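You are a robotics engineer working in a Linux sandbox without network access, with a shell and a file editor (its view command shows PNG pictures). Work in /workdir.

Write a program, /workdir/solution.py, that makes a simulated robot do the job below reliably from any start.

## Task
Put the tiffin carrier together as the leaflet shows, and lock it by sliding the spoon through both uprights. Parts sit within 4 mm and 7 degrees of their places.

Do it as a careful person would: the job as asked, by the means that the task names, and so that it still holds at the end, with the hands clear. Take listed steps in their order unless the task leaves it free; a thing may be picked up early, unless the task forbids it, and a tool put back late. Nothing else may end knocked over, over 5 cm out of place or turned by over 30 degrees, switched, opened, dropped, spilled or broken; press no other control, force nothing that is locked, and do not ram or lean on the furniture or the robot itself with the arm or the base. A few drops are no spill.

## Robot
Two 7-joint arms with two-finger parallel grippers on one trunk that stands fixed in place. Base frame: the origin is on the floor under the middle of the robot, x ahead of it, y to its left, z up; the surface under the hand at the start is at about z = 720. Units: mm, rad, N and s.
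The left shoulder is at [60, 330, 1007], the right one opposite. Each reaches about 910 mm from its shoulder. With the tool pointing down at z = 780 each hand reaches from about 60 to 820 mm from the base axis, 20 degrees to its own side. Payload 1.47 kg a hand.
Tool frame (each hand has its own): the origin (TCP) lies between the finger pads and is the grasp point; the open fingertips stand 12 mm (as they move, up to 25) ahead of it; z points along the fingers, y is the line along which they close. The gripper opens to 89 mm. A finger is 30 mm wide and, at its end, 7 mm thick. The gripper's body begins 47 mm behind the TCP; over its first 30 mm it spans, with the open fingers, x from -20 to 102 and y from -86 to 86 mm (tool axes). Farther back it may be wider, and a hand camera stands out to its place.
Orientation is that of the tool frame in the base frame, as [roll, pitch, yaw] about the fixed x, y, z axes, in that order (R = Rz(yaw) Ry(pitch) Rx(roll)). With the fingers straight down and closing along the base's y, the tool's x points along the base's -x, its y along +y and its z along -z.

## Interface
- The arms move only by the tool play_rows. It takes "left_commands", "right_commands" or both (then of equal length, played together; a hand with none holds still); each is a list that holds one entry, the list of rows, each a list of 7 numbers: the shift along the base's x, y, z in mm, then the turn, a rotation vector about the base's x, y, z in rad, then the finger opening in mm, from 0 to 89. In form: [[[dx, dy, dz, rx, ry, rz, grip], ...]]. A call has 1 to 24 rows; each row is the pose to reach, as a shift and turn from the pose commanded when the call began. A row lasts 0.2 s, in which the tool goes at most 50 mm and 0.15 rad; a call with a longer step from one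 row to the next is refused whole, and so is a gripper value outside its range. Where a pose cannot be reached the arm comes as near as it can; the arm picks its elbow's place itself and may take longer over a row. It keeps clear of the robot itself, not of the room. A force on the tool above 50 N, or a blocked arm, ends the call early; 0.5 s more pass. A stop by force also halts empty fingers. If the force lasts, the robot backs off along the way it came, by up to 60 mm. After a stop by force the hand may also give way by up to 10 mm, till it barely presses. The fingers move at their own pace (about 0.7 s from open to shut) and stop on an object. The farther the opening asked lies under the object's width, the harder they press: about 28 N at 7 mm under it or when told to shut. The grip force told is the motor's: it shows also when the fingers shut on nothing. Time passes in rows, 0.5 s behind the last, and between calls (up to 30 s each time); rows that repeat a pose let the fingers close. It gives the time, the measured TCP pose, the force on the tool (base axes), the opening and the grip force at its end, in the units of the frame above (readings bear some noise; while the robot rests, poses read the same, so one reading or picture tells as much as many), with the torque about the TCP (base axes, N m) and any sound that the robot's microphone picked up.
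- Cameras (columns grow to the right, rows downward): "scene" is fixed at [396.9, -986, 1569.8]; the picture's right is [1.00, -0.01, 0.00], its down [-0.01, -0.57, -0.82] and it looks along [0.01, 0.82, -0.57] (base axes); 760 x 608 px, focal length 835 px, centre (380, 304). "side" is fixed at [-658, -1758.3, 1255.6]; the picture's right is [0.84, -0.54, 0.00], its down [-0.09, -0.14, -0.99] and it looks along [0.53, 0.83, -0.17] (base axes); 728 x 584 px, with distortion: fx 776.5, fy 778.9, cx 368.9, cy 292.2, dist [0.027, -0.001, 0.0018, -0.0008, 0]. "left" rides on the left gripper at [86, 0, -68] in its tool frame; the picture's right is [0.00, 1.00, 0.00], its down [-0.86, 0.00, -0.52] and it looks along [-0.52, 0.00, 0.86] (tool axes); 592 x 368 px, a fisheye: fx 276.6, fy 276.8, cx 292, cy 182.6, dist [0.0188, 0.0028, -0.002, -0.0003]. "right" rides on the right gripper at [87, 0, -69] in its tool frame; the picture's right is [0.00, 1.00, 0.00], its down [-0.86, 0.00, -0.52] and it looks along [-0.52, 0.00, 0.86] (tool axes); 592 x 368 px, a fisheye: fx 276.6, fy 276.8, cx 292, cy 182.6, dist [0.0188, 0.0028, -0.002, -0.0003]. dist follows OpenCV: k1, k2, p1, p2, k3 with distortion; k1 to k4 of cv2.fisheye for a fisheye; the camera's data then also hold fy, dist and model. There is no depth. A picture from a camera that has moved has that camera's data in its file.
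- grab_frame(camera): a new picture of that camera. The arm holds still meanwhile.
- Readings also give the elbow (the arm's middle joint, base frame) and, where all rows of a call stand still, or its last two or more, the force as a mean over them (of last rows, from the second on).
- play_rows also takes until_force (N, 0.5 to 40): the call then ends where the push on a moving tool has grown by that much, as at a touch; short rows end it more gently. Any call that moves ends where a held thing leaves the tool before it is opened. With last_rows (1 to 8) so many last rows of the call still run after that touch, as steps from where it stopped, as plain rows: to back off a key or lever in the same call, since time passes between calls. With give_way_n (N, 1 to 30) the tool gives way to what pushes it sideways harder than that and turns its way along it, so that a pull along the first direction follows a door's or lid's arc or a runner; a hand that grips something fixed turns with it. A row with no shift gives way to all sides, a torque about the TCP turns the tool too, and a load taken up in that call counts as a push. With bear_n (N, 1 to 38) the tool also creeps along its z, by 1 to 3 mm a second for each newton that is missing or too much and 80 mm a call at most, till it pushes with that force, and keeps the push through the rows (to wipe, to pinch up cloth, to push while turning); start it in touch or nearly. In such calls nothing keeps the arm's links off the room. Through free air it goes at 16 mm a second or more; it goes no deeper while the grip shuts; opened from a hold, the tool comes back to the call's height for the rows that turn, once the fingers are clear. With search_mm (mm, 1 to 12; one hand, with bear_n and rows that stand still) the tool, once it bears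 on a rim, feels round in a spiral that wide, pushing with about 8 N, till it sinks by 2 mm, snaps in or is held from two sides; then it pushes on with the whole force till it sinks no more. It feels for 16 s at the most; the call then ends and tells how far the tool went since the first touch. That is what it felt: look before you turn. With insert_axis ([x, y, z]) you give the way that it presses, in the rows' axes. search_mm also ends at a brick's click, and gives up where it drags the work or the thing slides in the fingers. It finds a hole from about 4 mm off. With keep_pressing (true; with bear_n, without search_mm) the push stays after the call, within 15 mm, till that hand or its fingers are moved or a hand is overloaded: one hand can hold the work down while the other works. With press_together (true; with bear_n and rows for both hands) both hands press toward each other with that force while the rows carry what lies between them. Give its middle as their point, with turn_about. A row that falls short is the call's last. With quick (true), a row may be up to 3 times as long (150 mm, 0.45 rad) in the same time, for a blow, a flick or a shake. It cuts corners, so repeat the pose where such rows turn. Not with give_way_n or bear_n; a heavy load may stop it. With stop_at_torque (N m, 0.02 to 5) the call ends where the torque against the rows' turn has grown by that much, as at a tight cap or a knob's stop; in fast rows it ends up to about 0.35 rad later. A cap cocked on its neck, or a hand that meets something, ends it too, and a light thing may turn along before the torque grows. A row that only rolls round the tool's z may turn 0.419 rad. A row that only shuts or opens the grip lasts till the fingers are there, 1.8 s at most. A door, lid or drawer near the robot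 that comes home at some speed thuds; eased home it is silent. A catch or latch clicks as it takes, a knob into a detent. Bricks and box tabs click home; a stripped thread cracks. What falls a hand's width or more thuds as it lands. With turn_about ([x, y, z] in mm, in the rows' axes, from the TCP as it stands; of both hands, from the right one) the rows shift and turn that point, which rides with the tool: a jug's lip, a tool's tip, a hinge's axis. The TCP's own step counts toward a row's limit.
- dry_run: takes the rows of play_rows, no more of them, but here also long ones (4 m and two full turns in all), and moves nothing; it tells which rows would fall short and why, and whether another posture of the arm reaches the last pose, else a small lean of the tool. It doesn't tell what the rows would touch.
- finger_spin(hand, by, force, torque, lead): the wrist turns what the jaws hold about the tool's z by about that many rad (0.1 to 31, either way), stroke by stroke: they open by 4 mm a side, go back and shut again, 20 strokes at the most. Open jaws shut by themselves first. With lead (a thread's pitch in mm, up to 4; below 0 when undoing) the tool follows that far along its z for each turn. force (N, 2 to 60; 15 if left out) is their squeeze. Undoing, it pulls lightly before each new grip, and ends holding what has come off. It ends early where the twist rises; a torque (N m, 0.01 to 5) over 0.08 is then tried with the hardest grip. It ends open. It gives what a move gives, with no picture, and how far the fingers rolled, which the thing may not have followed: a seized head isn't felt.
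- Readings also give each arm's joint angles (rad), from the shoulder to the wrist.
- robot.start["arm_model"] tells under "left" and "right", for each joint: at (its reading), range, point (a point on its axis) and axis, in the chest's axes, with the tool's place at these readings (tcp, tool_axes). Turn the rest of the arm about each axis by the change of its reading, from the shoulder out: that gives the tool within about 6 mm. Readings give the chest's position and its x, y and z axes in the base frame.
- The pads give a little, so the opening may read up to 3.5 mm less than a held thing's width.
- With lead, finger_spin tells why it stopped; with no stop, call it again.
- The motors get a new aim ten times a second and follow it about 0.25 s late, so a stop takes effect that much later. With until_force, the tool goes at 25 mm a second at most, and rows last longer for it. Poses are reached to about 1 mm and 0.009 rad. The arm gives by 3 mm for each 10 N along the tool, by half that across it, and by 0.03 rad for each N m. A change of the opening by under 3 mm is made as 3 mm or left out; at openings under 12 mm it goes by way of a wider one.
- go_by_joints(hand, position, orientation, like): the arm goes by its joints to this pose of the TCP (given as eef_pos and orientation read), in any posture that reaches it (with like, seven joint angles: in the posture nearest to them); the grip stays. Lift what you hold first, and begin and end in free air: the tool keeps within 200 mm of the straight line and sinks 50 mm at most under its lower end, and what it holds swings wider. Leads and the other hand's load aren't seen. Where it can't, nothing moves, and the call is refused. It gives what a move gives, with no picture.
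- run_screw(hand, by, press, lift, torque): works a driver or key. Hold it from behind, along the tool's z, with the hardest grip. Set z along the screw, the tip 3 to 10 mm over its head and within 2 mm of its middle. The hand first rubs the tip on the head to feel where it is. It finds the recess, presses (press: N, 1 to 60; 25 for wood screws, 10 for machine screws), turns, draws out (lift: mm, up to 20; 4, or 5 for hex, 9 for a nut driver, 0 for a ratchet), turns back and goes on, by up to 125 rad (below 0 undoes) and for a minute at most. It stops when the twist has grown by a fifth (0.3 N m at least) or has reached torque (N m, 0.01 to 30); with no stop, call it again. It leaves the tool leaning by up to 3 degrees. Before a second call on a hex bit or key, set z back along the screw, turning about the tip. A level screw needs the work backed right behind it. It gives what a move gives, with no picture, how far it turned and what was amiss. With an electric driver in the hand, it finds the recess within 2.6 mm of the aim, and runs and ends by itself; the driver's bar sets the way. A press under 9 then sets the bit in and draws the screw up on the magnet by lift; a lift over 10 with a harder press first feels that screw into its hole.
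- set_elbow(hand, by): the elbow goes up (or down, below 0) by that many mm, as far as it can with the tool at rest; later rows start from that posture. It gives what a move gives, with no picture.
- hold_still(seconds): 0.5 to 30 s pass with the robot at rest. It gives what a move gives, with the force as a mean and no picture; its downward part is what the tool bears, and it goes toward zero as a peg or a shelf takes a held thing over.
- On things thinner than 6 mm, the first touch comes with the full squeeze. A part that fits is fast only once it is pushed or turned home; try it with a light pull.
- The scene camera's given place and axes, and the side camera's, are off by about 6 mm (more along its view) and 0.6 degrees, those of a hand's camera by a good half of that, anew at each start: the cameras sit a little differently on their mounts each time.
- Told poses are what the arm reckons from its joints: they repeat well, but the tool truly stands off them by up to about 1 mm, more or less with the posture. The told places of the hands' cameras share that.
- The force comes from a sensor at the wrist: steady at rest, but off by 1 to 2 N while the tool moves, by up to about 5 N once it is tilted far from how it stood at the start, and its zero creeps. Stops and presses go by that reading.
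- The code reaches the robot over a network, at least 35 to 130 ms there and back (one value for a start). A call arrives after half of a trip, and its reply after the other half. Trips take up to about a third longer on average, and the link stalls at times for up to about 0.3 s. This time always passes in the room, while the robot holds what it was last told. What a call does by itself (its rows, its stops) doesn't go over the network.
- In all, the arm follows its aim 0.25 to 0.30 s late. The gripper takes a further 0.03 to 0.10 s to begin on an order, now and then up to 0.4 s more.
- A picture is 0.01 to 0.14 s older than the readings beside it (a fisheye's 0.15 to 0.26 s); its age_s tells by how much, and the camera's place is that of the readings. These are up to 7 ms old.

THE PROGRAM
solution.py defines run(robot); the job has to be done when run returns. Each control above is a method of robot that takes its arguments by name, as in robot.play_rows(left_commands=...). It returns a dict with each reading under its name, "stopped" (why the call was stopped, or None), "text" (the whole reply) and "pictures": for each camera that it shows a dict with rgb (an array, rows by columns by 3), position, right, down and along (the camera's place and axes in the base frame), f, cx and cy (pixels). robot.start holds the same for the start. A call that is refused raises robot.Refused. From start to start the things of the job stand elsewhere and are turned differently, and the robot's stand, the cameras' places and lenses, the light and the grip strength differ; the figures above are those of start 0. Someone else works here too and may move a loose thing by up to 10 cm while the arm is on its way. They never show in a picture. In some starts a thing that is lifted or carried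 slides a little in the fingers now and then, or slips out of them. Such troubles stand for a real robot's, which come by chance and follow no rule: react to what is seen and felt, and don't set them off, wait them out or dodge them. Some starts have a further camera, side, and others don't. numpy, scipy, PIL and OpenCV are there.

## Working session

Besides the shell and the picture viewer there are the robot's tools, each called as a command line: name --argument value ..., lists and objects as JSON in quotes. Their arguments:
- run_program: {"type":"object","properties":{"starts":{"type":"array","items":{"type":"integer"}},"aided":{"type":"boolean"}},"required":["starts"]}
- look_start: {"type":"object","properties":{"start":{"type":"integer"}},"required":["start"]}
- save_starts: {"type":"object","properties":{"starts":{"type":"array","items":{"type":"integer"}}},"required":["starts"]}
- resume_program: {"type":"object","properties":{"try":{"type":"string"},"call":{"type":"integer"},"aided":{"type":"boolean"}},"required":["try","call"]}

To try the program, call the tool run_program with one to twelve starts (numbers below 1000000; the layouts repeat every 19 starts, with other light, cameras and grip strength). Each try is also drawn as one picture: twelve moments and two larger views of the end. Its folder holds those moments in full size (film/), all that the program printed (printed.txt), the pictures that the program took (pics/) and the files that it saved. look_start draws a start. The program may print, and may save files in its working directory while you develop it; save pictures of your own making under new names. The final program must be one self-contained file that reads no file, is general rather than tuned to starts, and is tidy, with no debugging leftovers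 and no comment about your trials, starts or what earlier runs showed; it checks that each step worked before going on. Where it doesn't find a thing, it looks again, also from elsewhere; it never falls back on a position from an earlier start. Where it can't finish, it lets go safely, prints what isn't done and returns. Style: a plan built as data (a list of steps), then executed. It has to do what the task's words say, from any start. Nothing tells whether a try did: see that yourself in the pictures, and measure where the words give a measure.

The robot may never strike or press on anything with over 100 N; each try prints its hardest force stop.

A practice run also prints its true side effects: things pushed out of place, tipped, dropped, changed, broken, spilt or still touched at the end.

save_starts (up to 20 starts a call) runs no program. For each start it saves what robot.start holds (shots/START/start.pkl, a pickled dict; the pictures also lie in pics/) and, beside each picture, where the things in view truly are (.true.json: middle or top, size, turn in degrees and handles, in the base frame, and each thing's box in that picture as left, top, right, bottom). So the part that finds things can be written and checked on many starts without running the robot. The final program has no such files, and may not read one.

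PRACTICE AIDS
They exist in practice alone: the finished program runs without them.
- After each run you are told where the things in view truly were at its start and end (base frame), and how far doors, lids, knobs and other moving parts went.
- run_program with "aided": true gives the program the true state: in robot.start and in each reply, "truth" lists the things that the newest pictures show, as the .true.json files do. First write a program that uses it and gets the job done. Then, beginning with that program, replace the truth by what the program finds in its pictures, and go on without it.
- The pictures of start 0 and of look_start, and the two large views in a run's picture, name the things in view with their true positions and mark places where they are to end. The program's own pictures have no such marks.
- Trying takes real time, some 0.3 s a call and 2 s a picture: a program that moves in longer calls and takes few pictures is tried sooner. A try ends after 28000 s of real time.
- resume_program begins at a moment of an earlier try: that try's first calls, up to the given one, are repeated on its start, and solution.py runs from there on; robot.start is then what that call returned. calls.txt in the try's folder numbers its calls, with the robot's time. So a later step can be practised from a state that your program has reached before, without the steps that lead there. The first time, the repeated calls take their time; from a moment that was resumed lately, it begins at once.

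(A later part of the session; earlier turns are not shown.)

```bash
cd /workdir; cat src/a_geometry.py src/b_vision.py
```

```text
"""Assemble a three-tier tiffin carrier and lock it with its spoon.

PLAN lists the leaflet's steps. Every part is found by fitting an edge model of
it to pictures of the hand cameras, which calibrate themselves on the fingers and
the parts. One arm works at a time. A part's pose in the fingers is measured anew
at each stage of its way, and each step is checked before the next one begins.

Units are mm, rad and N. A pose is a 4 x 4 matrix.
"""
import itertools
from dataclasses import dataclass, replace

import cv2
import numpy as np
from numpy.linalg import inv, norm
from scipy.spatial import Delaunay
from scipy.spatial.transform import Rotation

TABLE = 720.0                           # height of the table top
UP = np.array([0.0, 0.0, 1.0])


class Setback(Exception):
    """Something went otherwise than planned; the step may be tried again."""


class Stuck(Exception):
    """The job cannot be finished."""


# ---------------------------------------------------------------- geometry

def cheapest(options):
    """The (cost, choice) that costs least."""
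    return min(options, key=lambda option: option[0], default=(np.inf, None))


def unit(v):
    return v / (norm(v, axis=-1, keepdims=True) + 1e-12)


def wrap(angle, period=2 * np.pi):
    return (angle + period / 2) % period - period / 2


def pose(shift=(0, 0, 0), turn=(0, 0, 0)):
    T = np.eye(4)
    T[:3, :3] = Rotation.from_rotvec(turn).as_matrix()
    T[:3, 3] = shift
    return T


def level(position, yaw=0.0):
    return pose(position, (0, 0, yaw))


def pointing_down(position, yaw, lean=0.0):
    """Tool pose with the camera's side toward yaw; lean tips the fingers toward that side."""
    return level(position, yaw) @ pose(turn=(np.pi, 0, 0)) @ pose(turn=(0, lean, 0))


def apply(T, points):
    return points @ T[:3, :3].T + T[:3, 3]


def rotvec(R):
    return Rotation.from_matrix(R[:3, :3]).as_rotvec()


def yaw_of(T):
    return np.arctan2(T[1, 0], T[0, 0])


def tilt_of(T):
    return np.arccos(np.clip(T[2, 2], -1, 1))


def raised(T, height):
    return pose(height * UP) @ T


def at_height(T, z):
    return raised(T, z - T[2, 3])


def gap(A, B):
    return norm(A[:3, 3] - B[:3, 3])


def around(T, reach=130):
    """A region of the table: x0, x1, y0, y1."""
    return T[0, 3] - reach, T[0, 3] + reach, T[1, 3] - reach, T[1, 3] + reach


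def inside(region, T):
    return region[0] < T[0, 3] < region[1] and region[2] < T[1, 3] < region[3]


def nudged(T, step):
    """T shifted by step[:3] and turned about its own origin by step[3:], in base axes."""
    out = pose(T[:3, 3] + step[:3], step[3:])
    out[:3, :3] = out[:3, :3] @ T[:3, :3]
    return out


def difference(A, B):
    """The step that nudges B onto A."""
    return np.r_[A[:3, 3] - B[:3, 3], rotvec(A[:3, :3] @ B[:3, :3].T)]


# ---------------------------------------------------------------- edge models

class Shape:
    """A thing's edges, as sample points, and the simple solids that hide what lies behind it.

    A sample has a point, a tangent and either the normals of the two faces that meet
    there or, on a round body, the radius by which the outline stands off the point.
    Samples come in groups, each of which has to be confirmed for a fit to convince.
    """

    def __init__(self, spacing=2.0):
        self.spacing = spacing
        self.group = 0
        self.samples = np.zeros((0, 14))
        self.solids = np.zeros((0, 9))

    def add(self, points, tangents, face_a=0, face_b=0, radius=0):
        rows = np.zeros((len(points), 14))
        rows[:, 0:3], rows[:, 3:6], rows[:, 6:9], rows[:, 9:12] = points, tangents, face_a, face_b
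        rows[:, 12], rows[:, 13] = radius, self.group
        self.samples = np.vstack([self.samples, rows])

    def line(self, a, b, face_a=0, face_b=0, radius=0):
        a, b = np.array(a, float), np.array(b, float)
        count = max(1, int(norm(b - a) / self.spacing - 0.3))
        self.add(np.linspace(a, b, count + 2)[1:-1], unit(b - a), face_a, face_b, radius)

    def rod(self, a, b, radius):
        self.line(a, b, radius=radius)
        self.line(a, b, radius=-radius)

    def ring(self, radius, z, facing=1, outward=1):
        angles = np.linspace(0, 2 * np.pi, int(12 + 1.6 * radius), endpoint=False)
        out = np.column_stack([np.cos(angles), np.sin(angles), 0 * angles])
        self.add(radius * out + z * UP, np.cross(UP, out), outward * out, facing * UP)

    def plate(self, corners, low, high, axes=(0, 1, 2), skip=(), hole=False):
        """The edges of both faces of a convex polygon that is extruded from low to high."""
        basis, corners = np.eye(3)[list(axes)], np.array(corners, float)
        for i, (a, b) in enumerate(zip(corners, np.roll(corners, -1, 0))):
            if i in skip:
                continue
            side = unit(np.array([b[1] - a[1], a[0] - b[0]]))
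            side *= np.sign(side @ (a - corners.mean(0))) * (-1 if hole else 1)
            for h, facing in ((low, np.sign(low - high)), (high, np.sign(high - low))):
                self.line(np.r_[a, h] @ basis, np.r_[b, h] @ basis, np.r_[side, 0] @ basis, facing * basis[2])

    def slotted(self, outer, slot, low, high, axes=(0, 1, 2), skip=(3,)):
        """A strip with a slot in it; outer and slot are (start, end, half width)."""
        for (a, b, w), hole in ((outer, False), (slot, True)):
            self.plate([(a, -w), (b, -w), (b, w), (a, w)], low, high, axes, () if hole else skip, hole)
        basis, (a, b, w) = np.eye(3)[list(axes)], outer
        for u0, u1, v0, v1 in ((a, slot[0], -w, w), (slot[1], b, -w, w), (a, b, slot[2], w), (a, b, -w, -slot[2])):
            self.box(np.array([u0, v0, low]) @ basis, np.array([u1, v1, high]) @ basis)

    def box(self, a, b, rounded=(0, 0, 0)):
        """A solid box, or a cylinder that is round across the two axes marked in rounded."""
        self.solids = np.vstack([self.solids, np.r_[np.minimum(a, b) + 0.15, np.maximum(a, b) - 0.15, rounded]])

    def drum(self, radius, low, high):
        self.box((-radius, -radius, low), (radius, radius, high), (1, 1, 0))

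    def hides(self, points, eye):
        """Which points have one of the solids between them and the eye (own frame)."""
        hidden = np.zeros(len(points), bool)
        ray = eye - points
        ray[np.abs(ray) < 1e-9] = 1e-9
        low, high, rounded = self.solids[:, 0:3], self.solids[:, 3:6], self.solids[:, 6:9]
        near = np.flatnonzero(np.less(*self.crossing(points, ray, low.min(0), high.max(0))))
        p, d = points[near, None], ray[near, None]
        enter, leave = self.crossing(p, d, low, high)
        p, d = (p - (low + high) / 2) * 2 * rounded / (high - low), d * 2 * rounded / (high - low)
        closest = np.clip(-(p * d).sum(-1) / ((d * d).sum(-1) + 1e-12), enter, np.maximum(enter, leave))
        hidden[near] = ((enter < leave) & (norm(p + closest[..., None] * d, axis=-1) < 1)).any(1)
        return hidden

    @staticmethod
    def crossing(start, ray, low, high):
        a, b = (low - start) / ray, (high - start) / ray
        return (np.maximum(np.minimum(a, b).max(-1), 0.4 / norm(ray, axis=-1)),
                np.minimum(np.maximum(a, b).min(-1), 1))

    def outline(self, eye):
        """Points, tangents, weights and groups of the edges that the eye sees (own frame)."""
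        s = self.samples
        toward = unit(eye - s[:, 0:3])
        a, b = (s[:, 6:9] * toward).sum(1), (s[:, 9:12] * toward).sum(1)
        points = s[:, 0:3] + s[:, 12:13] * unit(np.cross(s[:, 3:6], toward))
        weights = np.where((s[:, 12] != 0) | (a * b < 0), 1.0, np.where(a > 0, 0.3, 0.0))
        shown = np.flatnonzero(weights)
        if len(self.solids):
            shown = shown[~self.hides(points[shown], eye)]
        return points[shown], s[shown, 3:6], weights[shown], s[shown, 13].astype(int)

    def clearance(self, points):
        """How far the nearest of the points is from the solids (own frame)."""
        low, high, rounded = self.solids[:, 0:3], self.solids[:, 3:6], self.solids[:, 6:9]
        off, half = np.abs(points[:, None] - (low + high) / 2), (high - low) / 2
        flat = norm(np.maximum(off - half, 0) * (1 - rounded), axis=-1)
        radial = np.maximum(norm(off * rounded, axis=-1) - (half * rounded).max(1), 0)
        return np.hypot(flat, radial).min(initial=np.inf)

    def joined(self, other, height):
        """This shape with the other one standing in it at that height."""
        s = Shape()
        s.samples = np.vstack([self.samples, other.samples + height * np.eye(14)[2]])
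        s.solids = np.vstack([self.solids, other.solids + height * np.r_[UP, UP, 0, 0, 0]])
        return s

    def bulk(self, spacing=12.0):
        """Points that fill the solids, for judging clearance."""
        clouds = []
        for solid in self.solids:
            low, high, rounded = solid[0:3], solid[3:6], solid[6:9]
            axes = [np.linspace(-1, 1, 2 + int(size / spacing)) for size in high - low]
            cloud = np.stack(np.meshgrid(*axes), -1).reshape(-1, 3)
            cloud /= 1 + rounded * (np.maximum(norm(cloud * rounded, axis=1, keepdims=True), 1) - 1)
            clouds.append((low + high) / 2 + cloud * (high - low) / 2)
        return np.vstack(clouds)


# A part's origin is the middle of its foot; x runs through its slots, or toward the spoon's bowl.
UPRIGHT_TOP, BOWL_X, SPOON_TIP_X = 198.0, 71.7, -94.0


def frame_shape():
    s = Shape()
    s.ring(45.9, 3.4)
    s.ring(45.9, 0, facing=-1)
    s.drum(45.9, 0, 3.4)
    for k in (-1, 1):
        inner, outer, w = k * 58.2, k * 60.9, 7.85
        s.group = 0
        s.plate([(k * 47, -w), (inner, -w), (inner, w), (k * 47, w)], 0, 3.4, skip=(1, 3))
        s.box((k * 40, -w, 0), (inner, w, 3.4))
        s.group = 1
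        s.slotted((2, 185.9, w), (172.3, 181.7, 5.3), inner, outer, (2, 1, 0), skip=(1, 3))
        s.plate([(185.9, -w), (197.9, -2.9), (197.9, 2.9), (185.9, w)], inner, outer, (2, 1, 0), skip=(3,))
        s.box((inner, -4, 185.9), (outer, 4, 197.9))
    return s


def tin_shape(height):
    s = Shape()
    s.ring(51.9, height)
    s.ring(49.85, height, outward=-1)
    s.ring(51.9, height - 3.5, facing=-1)
    s.ring(51.9, 6.7, facing=-1)
    s.rod((0, 0, 6), (0, 0, height - 5), 51.9)
    s.drum(51.9, 6.7, height - 0.4)
    s.group = 1
    for k in (-1, 1):
        s.slotted((k * 52, k * 66, 12.4), (k * 55.9, k * 63.2, 9.65), height - 15.6, height - 9.3)
    return s


def lid_shape():
    s = Shape()
    s.ring(52.6, 8.6)
    s.ring(52.6, 7, facing=-1)
    s.drum(52.6, 7, 8.6)
    s.group = 1
    s.ring(10.5, 25)
    s.ring(8.5, 8.6, facing=-1)
    s.rod((0, 0, 17), (0, 0, 25), 10.5)
    s.drum(10.5, 16, 25)
    s.drum(8.5, 8.6, 16)
    return s


def handle_shape():
    s = Shape()
    angles = np.arange(24) * np.pi / 12
    out = np.column_stack([0 * angles, np.cos(angles), np.sin(angles)])
    s.rod((-36, 0, 65.1), (36, 0, 65.1), 7.8)
    s.box((-36, -7.5, 57.6), (36, 7.5, 72.6), (0, 1, 1))
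    for k in (-1, 1):
        s.group = 0
        around, chamfer = np.cross((1, 0, 0), out), unit(out + (k, 0, 0))
        s.add(7.8 * out + (k * 35.9, 0, 65.1), around, out, chamfer)
        s.add(6.4 * out + (k * 37.5, 0, 65.1), around, chamfer, (k, 0, 0))
        for j in (-1, 1):
            s.rod((k * 45.9, j * 11.4, 22.6), (k * 45.9, j * 11.4, 37.9), 1.9)
            s.rod((k * 45.9, j * 11.4, 37.9), (k * 37.3, j * 4.5, 57.1), 1.9)
        s.plate([(0, -14.1), (k * 48, -14.1), (k * 48, 14.1), (0, 14.1)], 20.6, 22.6, skip=(1, 3))
        s.box((0, -14.1, 20.6), (k * 48, 14.1, 22.6))
        s.plate([(0, -19.8), (19.5, -19.8), (19.5, 19.8), (0, 19.8)], k * 36.7, k * 39.1, (2, 1, 0), skip=(3,))
        s.box((k * 36.7, -19.8, 0), (k * 39.1, 19.8, 19.5))
        s.group = 1
        s.slotted((k * 48, k * 68, 14.1), (k * 55.9, k * 63.3, 9.6), 20.6, 22.6)
    return s


def spoon_shape():
    """The origin lies on the shaft's axis."""
    s = Shape()
    s.plate([(49, -3.9), (-86, -3.9), (-86, 3.9), (49, 3.9)], -1, 1, skip=(1, 3))
    s.box((-86, -3.9, -1), (52, 3.9, 1))
    s.box((BOWL_X - 19, -12, -4), (BOWL_X + 19, 12, 0), (1, 1, 0))
    s.group = 1
    angles = np.linspace(-2.7, 2.7, 50)
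    c, n = np.cos(angles), np.sin(angles)
    s.add(np.column_stack([BOWL_X + 21 * c, 14.1 * n, 1 + 0 * c]),
          unit(np.column_stack([-21 * n, 14.1 * c, 0 * c])), radius=0.01)
    s.group, s.spacing = 0, 0.7
    for k in (-1, 1):
        s.line((-86, k * 3.9, 0.6), (SPOON_TIP_X, k * 2.2, 0.6), radius=0.01)
    s.spacing = 0.4
    s.line((SPOON_TIP_X, -2, 0.6), (SPOON_TIP_X, 2, 0.6), radius=0.01)
    return s


def finger_tip(opening):
    """How far the fingertips stand ahead of the TCP."""
    return np.interp(opening, (0, 20, 50, 70, 89), (23.8, 24.8, 22.8, 18.7, 12.0))


def lowest_point(tool, opening):
    """Height of the fingers' lowest corner, from this opening down to a narrow one."""
    corners = [(x, y * (opening / 2 + 7), finger_tip(20)) for x in (-15, 15) for y in (-1, 1)]
    return apply(tool, np.array(corners))[:, 2].min()


def hand_shape(opening, whole=False):
    """The gripper's solids in the tool frame; if whole, with its wrist and camera."""
    s, half, tip = Shape(), opening / 2, finger_tip(opening)
    for k in (-1, 1):
        s.box((-17, k * (half - 0.5), tip - 14), (16, k * (half + 8.5), tip))
        s.box((-17, k * (half - 0.5), tip - 48), (16, k * (half + 15), tip - 12))
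        s.box((-17, k * min(half - 1, 12), -50), (17, k * (half + 24), tip - 36))
        s.box((-17, k * half, -62), (17, k * (half + 44), tip - 48))
    s.box((-26, -58, -80), (26, 58, -44))
    if whole:
        s.box((-31, -54, -115), (31, 54, -75))
        s.box((-14, -60, -175), (14, 60, -75))
        s.drum(43, -240, -100)
        s.box((-66, -22, -130), (-30, 22, -76))
        s.box((68, -18, -100), (104, 18, -47))
        s.box((40, -12, -150), (90, 12, -80))
    return s


def open_fingers_shape():
    """Straight outlines of the fully open fingers, as the hand's own camera sees them."""
    s = Shape(1.0)
    for k in (-1, 1):
        for a, b in (((-12, 45.5, 12.23), (11, 45.5, 12.23)), ((-16.58, 45.5, 10), (-16.58, 45.5, -18)),
                     ((14.82, 52.25, 9.7), (14.82, 52.25, -0.3)), ((14.82, 48, 10.68), (14.82, 52, 10.68))):
            s.line(np.multiply(a, (1, k, 1)), np.multiply(b, (1, k, 1)), radius=1e-6)
    return s


# ---------------------------------------------------------------- pictures

class Camera:
    """A hand's fisheye camera at one pose of the tool."""

    def __init__(self, hand, tool):
        self.hand, self.tool = hand, tool
        self.own = [(hand_shape(hand.opening), tool)]           # what rides along and blocks the view
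        self.load = [(hand.held.shape, tool @ hand.hold)] if hand.held else []

    @property
    def pose(self):
        return self.tool @ self.hand.mount

    def project(self, points):
        lens, T = self.hand.lens, self.pose
        p = (points - T[:3, 3]) @ T[:3, :3]
        r = np.hypot(p[..., 0], p[..., 1]) + 1e-9
        angle = np.minimum(np.arctan2(r, p[..., 2]), 1.5)
        scale = angle * np.polyval(np.r_[lens["dist"][::-1], 1], angle * angle) / r
        return p[..., :2] * scale[..., None] * (lens["f"], lens["fy"]) + (lens["cx"], lens["cy"])

    def sees(self, points, blockers=()):
        """Which points lie in the picture, with none of the blockers (shape, pose) before them."""
        lens, pixels = self.hand.lens, self.project(points)
        seen = ((pixels > 3) & (pixels < np.subtract(lens["rgb"].shape[1::-1], 4))).all(1)
        seen &= norm(pixels - (lens["cx"], lens["cy"]), axis=1) < 1.04 * lens["f"]
        for shape, T in blockers:
            back = inv(T)
            seen[seen] = ~shape.hides(apply(back, points[seen]), apply(back, self.pose[:3, 3]))
        return seen


class View(Camera):
    """A picture, kept as brightness and two colour contrasts."""

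    CHANNELS = np.array([[0.33, 0.34, 0.33], [0.9, 0, -0.9], [-0.5, 1, -0.5]])

    def __init__(self, hand, rgb):
        super().__init__(hand, hand.tool)
        self.rgb = rgb
        pixels = rgb[10:230:4, 60:-60:4].reshape(-1, 3)
        self.table_colour = np.median(pixels[pixels.sum(1) >= np.median(pixels.sum(1))], axis=0) + 1
        contrasts = (rgb * (165 / self.table_colour.mean())) @ self.CHANNELS.T
        self.image = cv2.GaussianBlur(contrasts.astype(np.float32), (0, 0), 0.7)

    def sample(self, pixels, how=cv2.INTER_LINEAR):
        return cv2.remap(self.image, pixels.astype(np.float32), None, how, borderMode=cv2.BORDER_REPLICATE)

    def nearest_edges(self, pixels, normals, reach):
        """Offset along each normal of the likeliest edge, and its strength from 0 to 1."""
        span = np.ceil(2.5 * reach + 1.5)
        steps = np.arange(-span, span + 0.1, 0.5)
        across = pixels[:, None] + steps[:, None] * normals[:, None]
        along = (normals[:, ::-1] * (1, -1))[:, None]
        before, middle, after = (self.sample(across + k * along, cv2.INTER_CUBIC) for k in (-1.2, 0, 1.2))
        profile = (before + middle + after) / 3
        slope = norm(profile[:, 2:] - profile[:, :-2], axis=2)
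        sideways = norm(after - before, axis=2)[:, 2:-2] / 2.4
        a, b, c, steps = slope[:, :-2], slope[:, 1:-1], slope[:, 2:], steps[2:-2]
        strength = ((b >= a) & (b > c)) * b * b / (b * b + 16 + 4 * sideways * sideways)
        best = np.arange(len(pixels)), (strength * np.exp(-0.5 * (steps / reach) ** 2)).argmax(1)
        a, b, c = a[best], b[best], c[best]
        return steps[best[1]] + np.clip(0.25 * (a - c) / (a - 2 * b + c - 1e-9), -0.25, 0.25), strength[best]


class Match:
    """A shape's visible edges at one pose, each paired with an edge of the picture."""

    def __init__(self, shape, T, view, reach, blockers):
        eye = view.pose[:3, 3]
        points, tangents, weights, groups = shape.outline(apply(inv(T), eye))
        points = apply(T, points)
        seen = view.sees(points, blockers)
        self.points, self.weights, self.groups = points[seen], weights[seen], groups[seen]
        self.offsets = self.trust = self.agreement = np.zeros(0)
        self.slopes = np.zeros((0, 3))
        if not seen.any():
            return
        self.pixels = view.project(self.points)
        motion = np.stack([view.project(self.points + 0.01 * axis) - self.pixels for axis in np.eye(3)], 1) / 0.01
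        along = np.einsum("nij,ni->nj", motion, tangents[seen] @ T[:3, :3].T)
        normals = unit(along[:, ::-1] * (1, -1))
        self.weights = self.weights * np.minimum(norm(along, axis=1), 1.5) / 1.5
        self.slopes = np.einsum("nij,nj->ni", motion, normals)
        self.offsets, strength = view.nearest_edges(self.pixels, normals, reach)
        self.trust = self.weights * strength / (1 + (self.offsets / (0.7 * reach)) ** 2)
        self.agreement = self.weights * strength * np.exp(-0.5 * (self.offsets / reach) ** 2)

    def jacobian(self, centre):
        """Pixels per shift of the points and per turn about centre."""
        return np.hstack([self.slopes, np.cross(self.points - centre, self.slopes)])


@dataclass
class Fit:
    pose: np.ndarray
    scores: np.ndarray                  # by group, the share of the visible edges that the pictures confirm
    seen: float                         # how much of the edges is in view

    @property
    def merit(self):
        return 1 / np.mean(1 / (self.scores + 0.01)) if self.seen > 30 else 0.0


def rate(shape, T, views, blockers, reach=1.0):
    matches = [Match(shape, T, view, reach, blockers(view)) for view in views]
    weights, agreement, groups = (np.concatenate([getattr(m, name) for m in matches])
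                                  for name in ("weights", "agreement", "groups"))
    weights, agreement = (np.bincount(groups, values, 2) for values in (weights, agreement))
    return Fit(T, (agreement / (weights + 0.5))[weights > 5], weights.sum())


def fit(shape, start, views, blockers, spread, reaches=(3, 2, 1.5, 1, 1, 1), expected=None):
    """Move the shape onto the pictures' edges; spread says how far it may stray from the expected pose."""
    T, prior = start, np.diag(1 / np.square(spread))
    for reach in reaches:
        H, b = prior.copy(), prior @ difference(start if expected is None else expected, T)
        for view in views:
            match = Match(shape, T, view, reach, blockers(view))
            J = match.jacobian(T[:3, 3])
            H += J.T @ (J * match.trust[:, None]) / reach ** 2
            b += J.T @ (match.trust * match.offsets) / reach ** 2
        T = nudged(T, np.linalg.solve(H, b))
    return rate(shape, T, views, blockers)


def promising(shape, poses, views, blockers, count, reach=3.0):
    return sorted(poses, key=lambda T: -rate(shape, T, views, blockers, reach).merit)[:count]


def shift_in_pictures(shape, A, B, views):
    """By how many pixels the shape's edges move at most between two poses."""
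    matches = [Match(shape, A, view, 1, view.own) for view in views]
    return max(np.abs(match.jacobian(A[:3, 3]) @ difference(B, A)).max(initial=0) for match in matches)


def calibrate(hand, views, sightings, reaches):
    """Correct the hand's camera mount by its open fingers and by things that stand still.

    A sighting is (shape, pose, blockers); the thing's place and yaw are left free.
    """
    fingers, free = open_fingers_shape(), [0, 1, 5]
    prior = np.diag(1 / np.square([5, 5, 8, 0.007, 0.007, 0.007]))

    def mount_jacobian(match, view):
        return -match.jacobian(view.pose[:3, 3]) @ np.kron(np.eye(2), view.pose[:3, :3])

    for reach in reaches:
        error = inv(hand.told_mount) @ hand.mount
        H, b = prior.copy(), -prior @ difference(error, np.eye(4))
        for view in views:
            match = Match(fingers, view.tool, view, reach, ())
            J, trust = mount_jacobian(match, view), match.trust / len(views) / reach ** 2
            H += J.T @ (J * trust[:, None])
            b += J.T @ (trust * match.offsets)
        for shape, T, blockers in sightings:
            T = fit(shape, T, views, blockers, ON_TABLE, (2, reach)).pose
            joint_H, joint_b = np.diag([0] * 6 + [0.01, 0.01, 10]), np.zeros(9)
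            for view in views:
                match = Match(shape, T, view, reach, blockers(view))
                J = np.hstack([mount_jacobian(match, view), match.jacobian(T[:3, 3])[:, free]])
                joint_H += 0.1 * J.T @ (J * match.trust[:, None])
                joint_b += 0.1 * J.T @ (match.trust * match.offsets)
            coupling = joint_H[:6, 6:] @ inv(joint_H[6:, 6:])
            H += joint_H[:6, :6] - coupling @ joint_H[6:, :6]
            b += joint_b[:6] - coupling @ joint_b[6:]
        step = np.linalg.solve(H, b)
        hand.mount = hand.mount @ pose(step[:3], step[3:])


ON_TABLE = (8, 8, 0.02, 1e-4, 1e-4, 0.15)           # spreads for fit
PERCHED = (6, 6, 1, 0.03, 0.03, 0.05)
SNUG = (0.3, 0.3, 0.3, 0.006, 0.006, 0.006)
SLID = (1.2, 1.2, 1.2, 0.03, 0.03, 0.03)
LOOSE = (6, 6, 6, 0.12, 0.12, 0.15)
GRID, DIRECTIONS = 2.0, 12                          # cell size and edge directions of a search


def edge_maps(views, xs, ys, z):
    """For each edge direction, how much the views agree on an edge at each cell of a level plane."""
    cells = np.stack([*np.meshgrid(xs, ys), np.full((len(ys), len(xs)), z)], -1)
    total, count = np.zeros((DIRECTIONS, len(ys), len(xs)), np.float32), 0.5
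    for view in views:
        coarse = cells[::4, ::4]
        rays = view.pose[:3, 3] - coarse
        usable = view.sees(coarse.reshape(-1, 3), view.own + view.load).reshape(coarse.shape[:2])
        usable = (usable * np.clip(4 * (unit(rays)[..., 2] - 0.4), 0, 1)).astype(np.float32)
        usable = cv2.resize(cv2.erode(usable, np.ones((3, 3))), cells.shape[1::-1])
        flat = view.sample(view.project(cells))
        gx, gy = (cv2.Sobel(flat, cv2.CV_32F, i, 1 - i, scale=0.125) for i in (1, 0))
        xx, yy, xy = (gx * gx).sum(2), (gy * gy).sum(2), (gx * gy).sum(2)
        facing = np.arctan2(2 * xy, xx - yy) / 2
        strength = (xx + yy) / (xx + yy + 25)
        for k in range(DIRECTIONS):
            edge = cv2.dilate(strength * np.cos(facing - k * np.pi / DIRECTIONS) ** 12, np.ones((2, 2)))
            total[k] += usable * (cv2.GaussianBlur(edge, (0, 0), 0.7) - cv2.blur(edge, (13, 13)))
        count = count + usable
    return total / count


def plan_peaks(plan, base, yaws, views, region, count):
    """The poses in region (x0, x1, y0, y1) whose level edges show best in the views.

    plan lists groups (height above base, marks), which all have to show. A mark is x, y and
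    the angle of the edge's normal.
    """
    margin = int(max(norm(marks[:, :2], axis=1).max() for _, marks in plan) / GRID) + 2
    xs = np.arange(region[0] - margin * GRID, region[1] + margin * GRID, GRID)
    ys = np.arange(region[2] - margin * GRID, region[3] + margin * GRID, GRID)
    maps = {height: edge_maps(views, xs, ys, base + height) for height in dict(plan)}
    rows, columns = len(ys) - 2 * margin, len(xs) - 2 * margin
    best, best_yaw = np.full((rows, columns), -np.inf, np.float32), np.zeros((rows, columns))
    for yaw in yaws:
        total = 1
        for height, marks in plan:
            cells = np.rint(marks[:, :2] @ level((0, 0, 0), yaw)[:2, :2].T / GRID).astype(int) + margin
            bins = np.rint((marks[:, 2] + yaw) * DIRECTIONS / np.pi).astype(int) % DIRECTIONS
            shown = sum(maps[height][k, j:j + rows, i:i + columns] for (i, j), k in zip(cells, bins))
            total = total * np.maximum(shown / len(marks) + 0.01, 0)
        best_yaw[total > best] = yaw
        best = np.maximum(best, total)
    peaks = []
    for _ in range(count):
        j, i = np.unravel_index(best.argmax(), best.shape)
        peaks.append(level((xs[i + margin] - GRID / 2, ys[j + margin] - GRID / 2, base), best_yaw[j, i]))
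        best[max(j - 7, 0):j + 8, max(i - 7, 0):i + 8] = -np.inf
    return peaks


TINTS = {"steel": (-0.04, -0.10), "green": (-0.17, -0.05), "yellow": (0.08, 0.16), "red": (0.22, -0.02)}


def colour_at(points, views):
    """The tint, as log ratios red/green and green/blue against the table, that most of the points show."""
    shades = []
    for view in views:
        pixels = np.rint(view.project(points[view.sees(points, view.own + view.load)])).astype(int)
        shades.append(-np.diff(np.log((view.rgb[pixels[:, 1], pixels[:, 0]] + 4.0) / view.table_colour)))
    shades = np.vstack(shades) - TINTS["steel"]
    votes = {name: np.sum((unit(shades) @ unit(np.subtract(tint, TINTS["steel"])) > 0.9)
                          & (norm(shades, axis=1) > 0.09)) for name, tint in TINTS.items()}
    name = max(votes, key=votes.get)
    return name if votes[name] > 0.2 * len(shades) else "steel"
```

```bash
cd /workdir; cat src/c_parts.py src/d_hand.py
```

```text
# ---------------------------------------------------------------- the parts

def oval(a, b=None, centre=0.0):
    b = b or a
    angles = np.linspace(0, 2 * np.pi, int(8 + a), endpoint=False)
    c, s = np.cos(angles), np.sin(angles)
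    return np.column_stack([centre + a * c, b * s, np.arctan2(a * s, b * c)])


def sides(start, end, half_width):
    return np.array([(x, k * half_width, np.pi / 2) for x in np.arange(start + 2, end, 6.0) for k in (-1, 1)])


def ends(half_length, half_width):
    return np.array([(k * half_length, y, 0) for y in np.arange(1 - half_width, half_width, 3.0) for k in (-1, 1)])


@dataclass
class Grasp:
    """Tool poses in a part's frame."""
    closing: np.ndarray                 # as the fingers close
    carrying: np.ndarray                # once the part has settled between the pads
    cost: float


def pinches(fingertips, leans, tips=(0,)):
    """Grasps with the fingertips at this point. Leaning and tipping buy reach; the first lean is the best."""
    for lean, tip in itertools.product(leans, tips):
        carrying = pointing_down(np.add(fingertips, 15 * abs(np.sin(lean)) * UP), 0, lean) @ pose((0, 0, -24))
        yield Grasp(carrying @ pose(turn=(tip, 0, 0)), carrying, 12 * abs(lean - leans[0]) + 20 * abs(tip))


@dataclass(eq=False)
class Part:
    name: str
    shape: Shape
    plan: list                          # level edges to search for, see plan_peaks
    round_plan: bool                    # whether these look the same at any yaw
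    period: float                       # the turn after which the part looks the same; 0 for any turn
    grasps: tuple = ()
    opening: float = 0.0                # of the fingers on their way to it
    width: tuple = (0, 0)               # range of the opening when it is held
    colour: str = None
    colour_points: np.ndarray = None
    lies_at: tuple = (0.0,)             # heights of its origin above the table when it lies loose
    pose: np.ndarray = None             # where it was last seen

    def __post_init__(self):
        self.bulk = self.shape.bulk()

    def lies_flat(self):
        return np.abs(self.pose[2, 3] - TABLE - np.array(self.lies_at)).min() < 1.5 and tilt_of(self.pose) < 0.01

    def twins(self, T):
        """All poses at which the part would look as it does at T."""
        turns = np.arange(0, 2 * np.pi - 1e-6, self.period or np.pi / 6)
        return [T @ level((0, 0, 0), turn) for turn in turns]


LEANS = (0, -0.2, 0.2, -0.35, 0.35)


def make_tin(name, height, colour):
    rim = oval(50.5)
    wall = np.array([(x, y, height - depth) for x, y in rim[:, :2] for depth in (20, 28)])
    grasps = [g for side in (-1, 1) for g in pinches((0, side * 51, max(height - 34, 12)), LEANS, (0, -0.3, 0.3))]
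    return Part(name, tin_shape(height), [(height, rim)], True, np.pi, grasps, 36, (1.5, 12), colour, wall)


def make_parts():
    parts = [
        Part("frame", frame_shape(), [(3, oval(46))], True, np.pi),
        make_tin("deep tin", 62, "green"),
        make_tin("medium tin", 52, "yellow"),
        make_tin("shallow tin", 42, "red"),
        Part("lid", lid_shape(), [(8, oval(52.6)), (22, oval(10.5))], True, 0,
             list(pinches((0, 0, 10.5), LEANS)), 46, (16, 25)),
        Part("handle", handle_shape(), [(22, sides(-68, 68, 14)), (22, ends(68, 14)), (65, sides(-38, 38, 8))],
             False, np.pi, list(pinches((0, 0, 40), LEANS)), 44, (11, 19)),
        Part("spoon", spoon_shape(), [(1, sides(SPOON_TIP_X, 50, 4)), (1, oval(21, 14, BOWL_X))], False,
             2 * np.pi, list(pinches((BOWL_X + 2, 0, -20), (-0.15, -0.28, -0.42, 0))), 46, (22, 31), lies_at=(25.6, 3.0)),
    ]
    return {part.name: part for part in parts}


def search(part, base, views, blockers, region):
    """Fits of the part in the region, with its origin at height base."""
    yaws = [0.0] if part.round_plan else np.arange(0, part.period, 0.04)
    peaks = plan_peaks(part.plan, base, yaws, views, region, 5)
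    peaks = [T for T in peaks if not part.colour or colour_at(apply(T, part.colour_points), views) == part.colour]
    if part.round_plan and part.period:
        peaks = [best_yaw(part.shape, T, views, blockers) for T in peaks[:3]]
    return [fit(part.shape, T, views, blockers, ON_TABLE) for T in promising(part.shape, peaks, views, blockers, 3, 2)]


def best_yaw(shape, T, views, blockers):
    nearest = sorted((view for view in views if view.sees(T[None, :3, 3])[0]), key=lambda view: gap(view.pose, T))
    turns = [T @ level((0, 0, 0), yaw) for yaw in np.arange(0, np.pi, 0.06)]
    return promising(shape, turns, nearest[:3] or views, blockers, 1, 2)[0]


# ---------------------------------------------------------------- the hands

LONGEST_REACH = 648.0                   # from the shoulder to the wrist


class Hand:
    """One arm: its readings, its camera's mount, its load and its moves."""

    def __init__(self, robot, name):
        self.robot, self.name = robot, name
        self.side = 1 if name == "left" else -1
        self.shoulder = np.add(robot.start["chest position"], robot.start["arm_model"][name]["point"][0])
        self.read(robot.start)
        self.aim, self.grip = self.tool, self.opening       # as last commanded
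        self.held, self.hold = None, None                   # the load and its pose in the tool frame
        self.lens = robot.start["pictures"][name]
        axes = np.column_stack([self.lens[axis] for axis in ("right", "down", "along")])
        self.told_mount = self.mount = inv(self.tool) @ pose(self.lens["position"], rotvec(axes))
        self.rest = pointing_down((300, self.side * 540 + 20, 1060), -self.side * 1.4)

    def read(self, reply):
        turn = Rotation.from_euler("xyz", reply[self.name + "_orientation"]).as_rotvec()
        self.tool = pose(reply[self.name + "_eef_pos"], turn)
        self.opening = reply[self.name + "_grip_width"]
        self.roll = self.side * reply[self.name + "_joint angles"][6]

    @property
    def load(self):
        """The pose of what is held."""
        return self.tool @ self.hold

    @property
    def parked(self):
        return gap(self.aim, self.rest) < 20

    def picture(self):
        return View(self, self.robot.grab_frame(camera=self.name)["pictures"][self.name]["rgb"])

    def bearing(self, T):
        return np.arctan2(*(T[:2, 3] - self.shoulder[:2])[::-1])

    def wrist(self, T):
        back = T[:3, 3] - 247 * T[:3, 2]
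        out = back - self.shoulder
        return back - 76 * unit(out - (out @ T[:3, 2]) * T[:3, 2])

    def strain(self, T):
        """How awkward a tool pose is for this arm; infinite if out of reach. An empty hand plans with a margin."""
        reach = norm(self.wrist(T) - self.shoulder)
        if not 135 < reach < LONGEST_REACH - (0 if self.held else 2.5):
            return np.inf
        roll = abs(wrap(yaw_of(T) - self.bearing(T)))
        return (max(reach - 590, 0) / 30) ** 2 + (max(230 - reach, 0) / 40) ** 2 + (max(roll - 2.3, 0) / 0.4) ** 2

    def footprint(self, tools):
        """Points of the floor plan that the arm passes over at these tool poses."""
        joints = [(self.shoulder, self.wrist(T), T[:3, 3]) for T in tools]
        return np.vstack([np.linspace(a, b, 10)[:, :2] for chain in joints for a, b in zip(chain, chain[1:])])

    def route(self, waypoints, step, turn_step):
        """Tool poses along straight lines through the waypoints; the wrist rolls the way that is free."""
        here, roll, poses = self.aim, self.roll, []
        for there in waypoints:
            yaws = np.array([yaw_of(here), yaw_of(there)])
            tilts = [rotvec(inv(pointing_down((0, 0, 0), yaw)) @ T) for yaw, T in zip(yaws, (here, there))]
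            roll += wrap(yaws[0] - self.bearing(here) - roll)
            new_roll = roll + wrap(yaws[1] - self.bearing(there) - roll)
            if abs(new_roll) > np.pi and abs(wrap(yaws[1] - yaws[0])) + gap(here, there) / 300 > 0.6:
                new_roll = wrap(new_roll)
            turn = new_roll + self.bearing(there) - roll - self.bearing(here)
            count = int(max(1, np.ceil(gap(here, there) / step),
                            np.ceil((abs(turn) + norm(tilts[1] - tilts[0])) / turn_step)))
            for share in np.arange(1, count + 1) / count:
                position = here[:3, 3] + share * (there[:3, 3] - here[:3, 3])
                tilt = tilts[0] + share * (tilts[1] - tilts[0])
                poses.append(pointing_down(position, yaws[0] + share * turn) @ pose(turn=tilt))
            here, roll = there, new_roll
        return poses

    def commands(self, poses):
        rows, turn = [], np.zeros(3)
        for T in poses:
            step = difference(T, self.aim)
            turn = min(step[3:], step[3:] - 2 * np.pi * unit(step[3:]), key=lambda option: norm(option - turn))
            rows.append([float(value) for value in (*step[:3], *turn, self.grip)])
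        return {self.name + "_commands": [rows]}

    def can_follow(self, waypoints):
        try:
            reply = self.robot.dry_run(**self.commands(self.route(waypoints, 2000, 1.5)[:24]))
        except self.robot.Refused:
            return False
        return "would fall short" not in reply["text"]

    def play(self, poses, **options):
        """Play up to 24 rows. True if they ran to their end, False after a touch."""
        reply = self.robot.play_rows(**self.commands(poses), **options)
        self.read(reply)
        stop = reply["stopped"] or ""
        short = "out of reach" in reply["text"]
        if stop or short:
            self.aim = self.tool
        else:                           # take up any drift beyond the motors' own coarseness
            error, coarseness = difference(self.tool, poses[-1]), np.repeat([0.6, 0.005], 3)
            self.aim = nudged(poses[-1], error - np.clip(error, -coarseness, coarseness))
        if self.held and ("left the tool" in stop or self.opening < self.held.width[0]):
            part, self.held = self.held, None
            part.pose = level((*self.load[:2, 3], TABLE + part.lies_at[0]), yaw_of(self.load))
            raise Setback(f"the {part.name} has left the fingers")
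        if short or (stop and "as was asked" not in stop):
            raise Setback(f"the {self.name} arm did not get there ({stop or 'out of reach'})")
        return not stop

    def follow(self, poses, touch=None):
        """Play these rows and come to rest. With touch (N), False if something was in the way."""
        poses, options = poses + poses[-1:], {"until_force": touch} if touch else {}
        return all(self.play(poses[i:i + 22], **options) for i in range(0, len(poses), 22))

    def go(self, T, step=None, touch=None):
        step = step or (5 if touch else 25)
        return self.follow(self.route([T], step, min(step / 150, 0.11)), touch)

    def feel_to(self, T, step=None, touch=6.0):
        """Move where the way should be free, stopping at the first touch."""
        if not self.go(T, step=step, touch=touch):
            raise Setback(f"something is in the {self.name} hand's way")

    def aloft(self, T):
        """T at a height where the hand and its load clear everything on the table."""
        hanging = -apply(T @ self.hold, self.held.bulk)[:, 2].min() + T[2, 3] if self.held else 0
        return self.within_reach(at_height(T, max(T[2, 3], TABLE + max(280, UPRIGHT_TOP + 34 + hanging))))

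    def within_reach(self, T):
        """T, drawn toward the shoulder if it is too far out."""
        inward = np.r_[unit(self.shoulder[:2] - T[:2, 3]), 0]
        while norm(self.wrist(T) - self.shoulder) > LONGEST_REACH - 2 and norm(self.shoulder[:2] - T[:2, 3]) > 300:
            T = pose(2 * inward) @ T
        return T

    def travel(self, T):
        """Go up and across to above T."""
        pace = (35, 0.11) if self.held else (42, 0.14)
        self.follow([self.within_reach(row) for row in self.route([self.aloft(self.aim), self.aloft(T)], *pace)])

        self.grip = opening
        self.play([self.aim] * 2)

    def force(self):
        return np.array(self.robot.hold_still(seconds=0.5)[self.name + "_wrist_force"])

    def park(self):
        if not self.parked:
            self.travel(self.rest)
```

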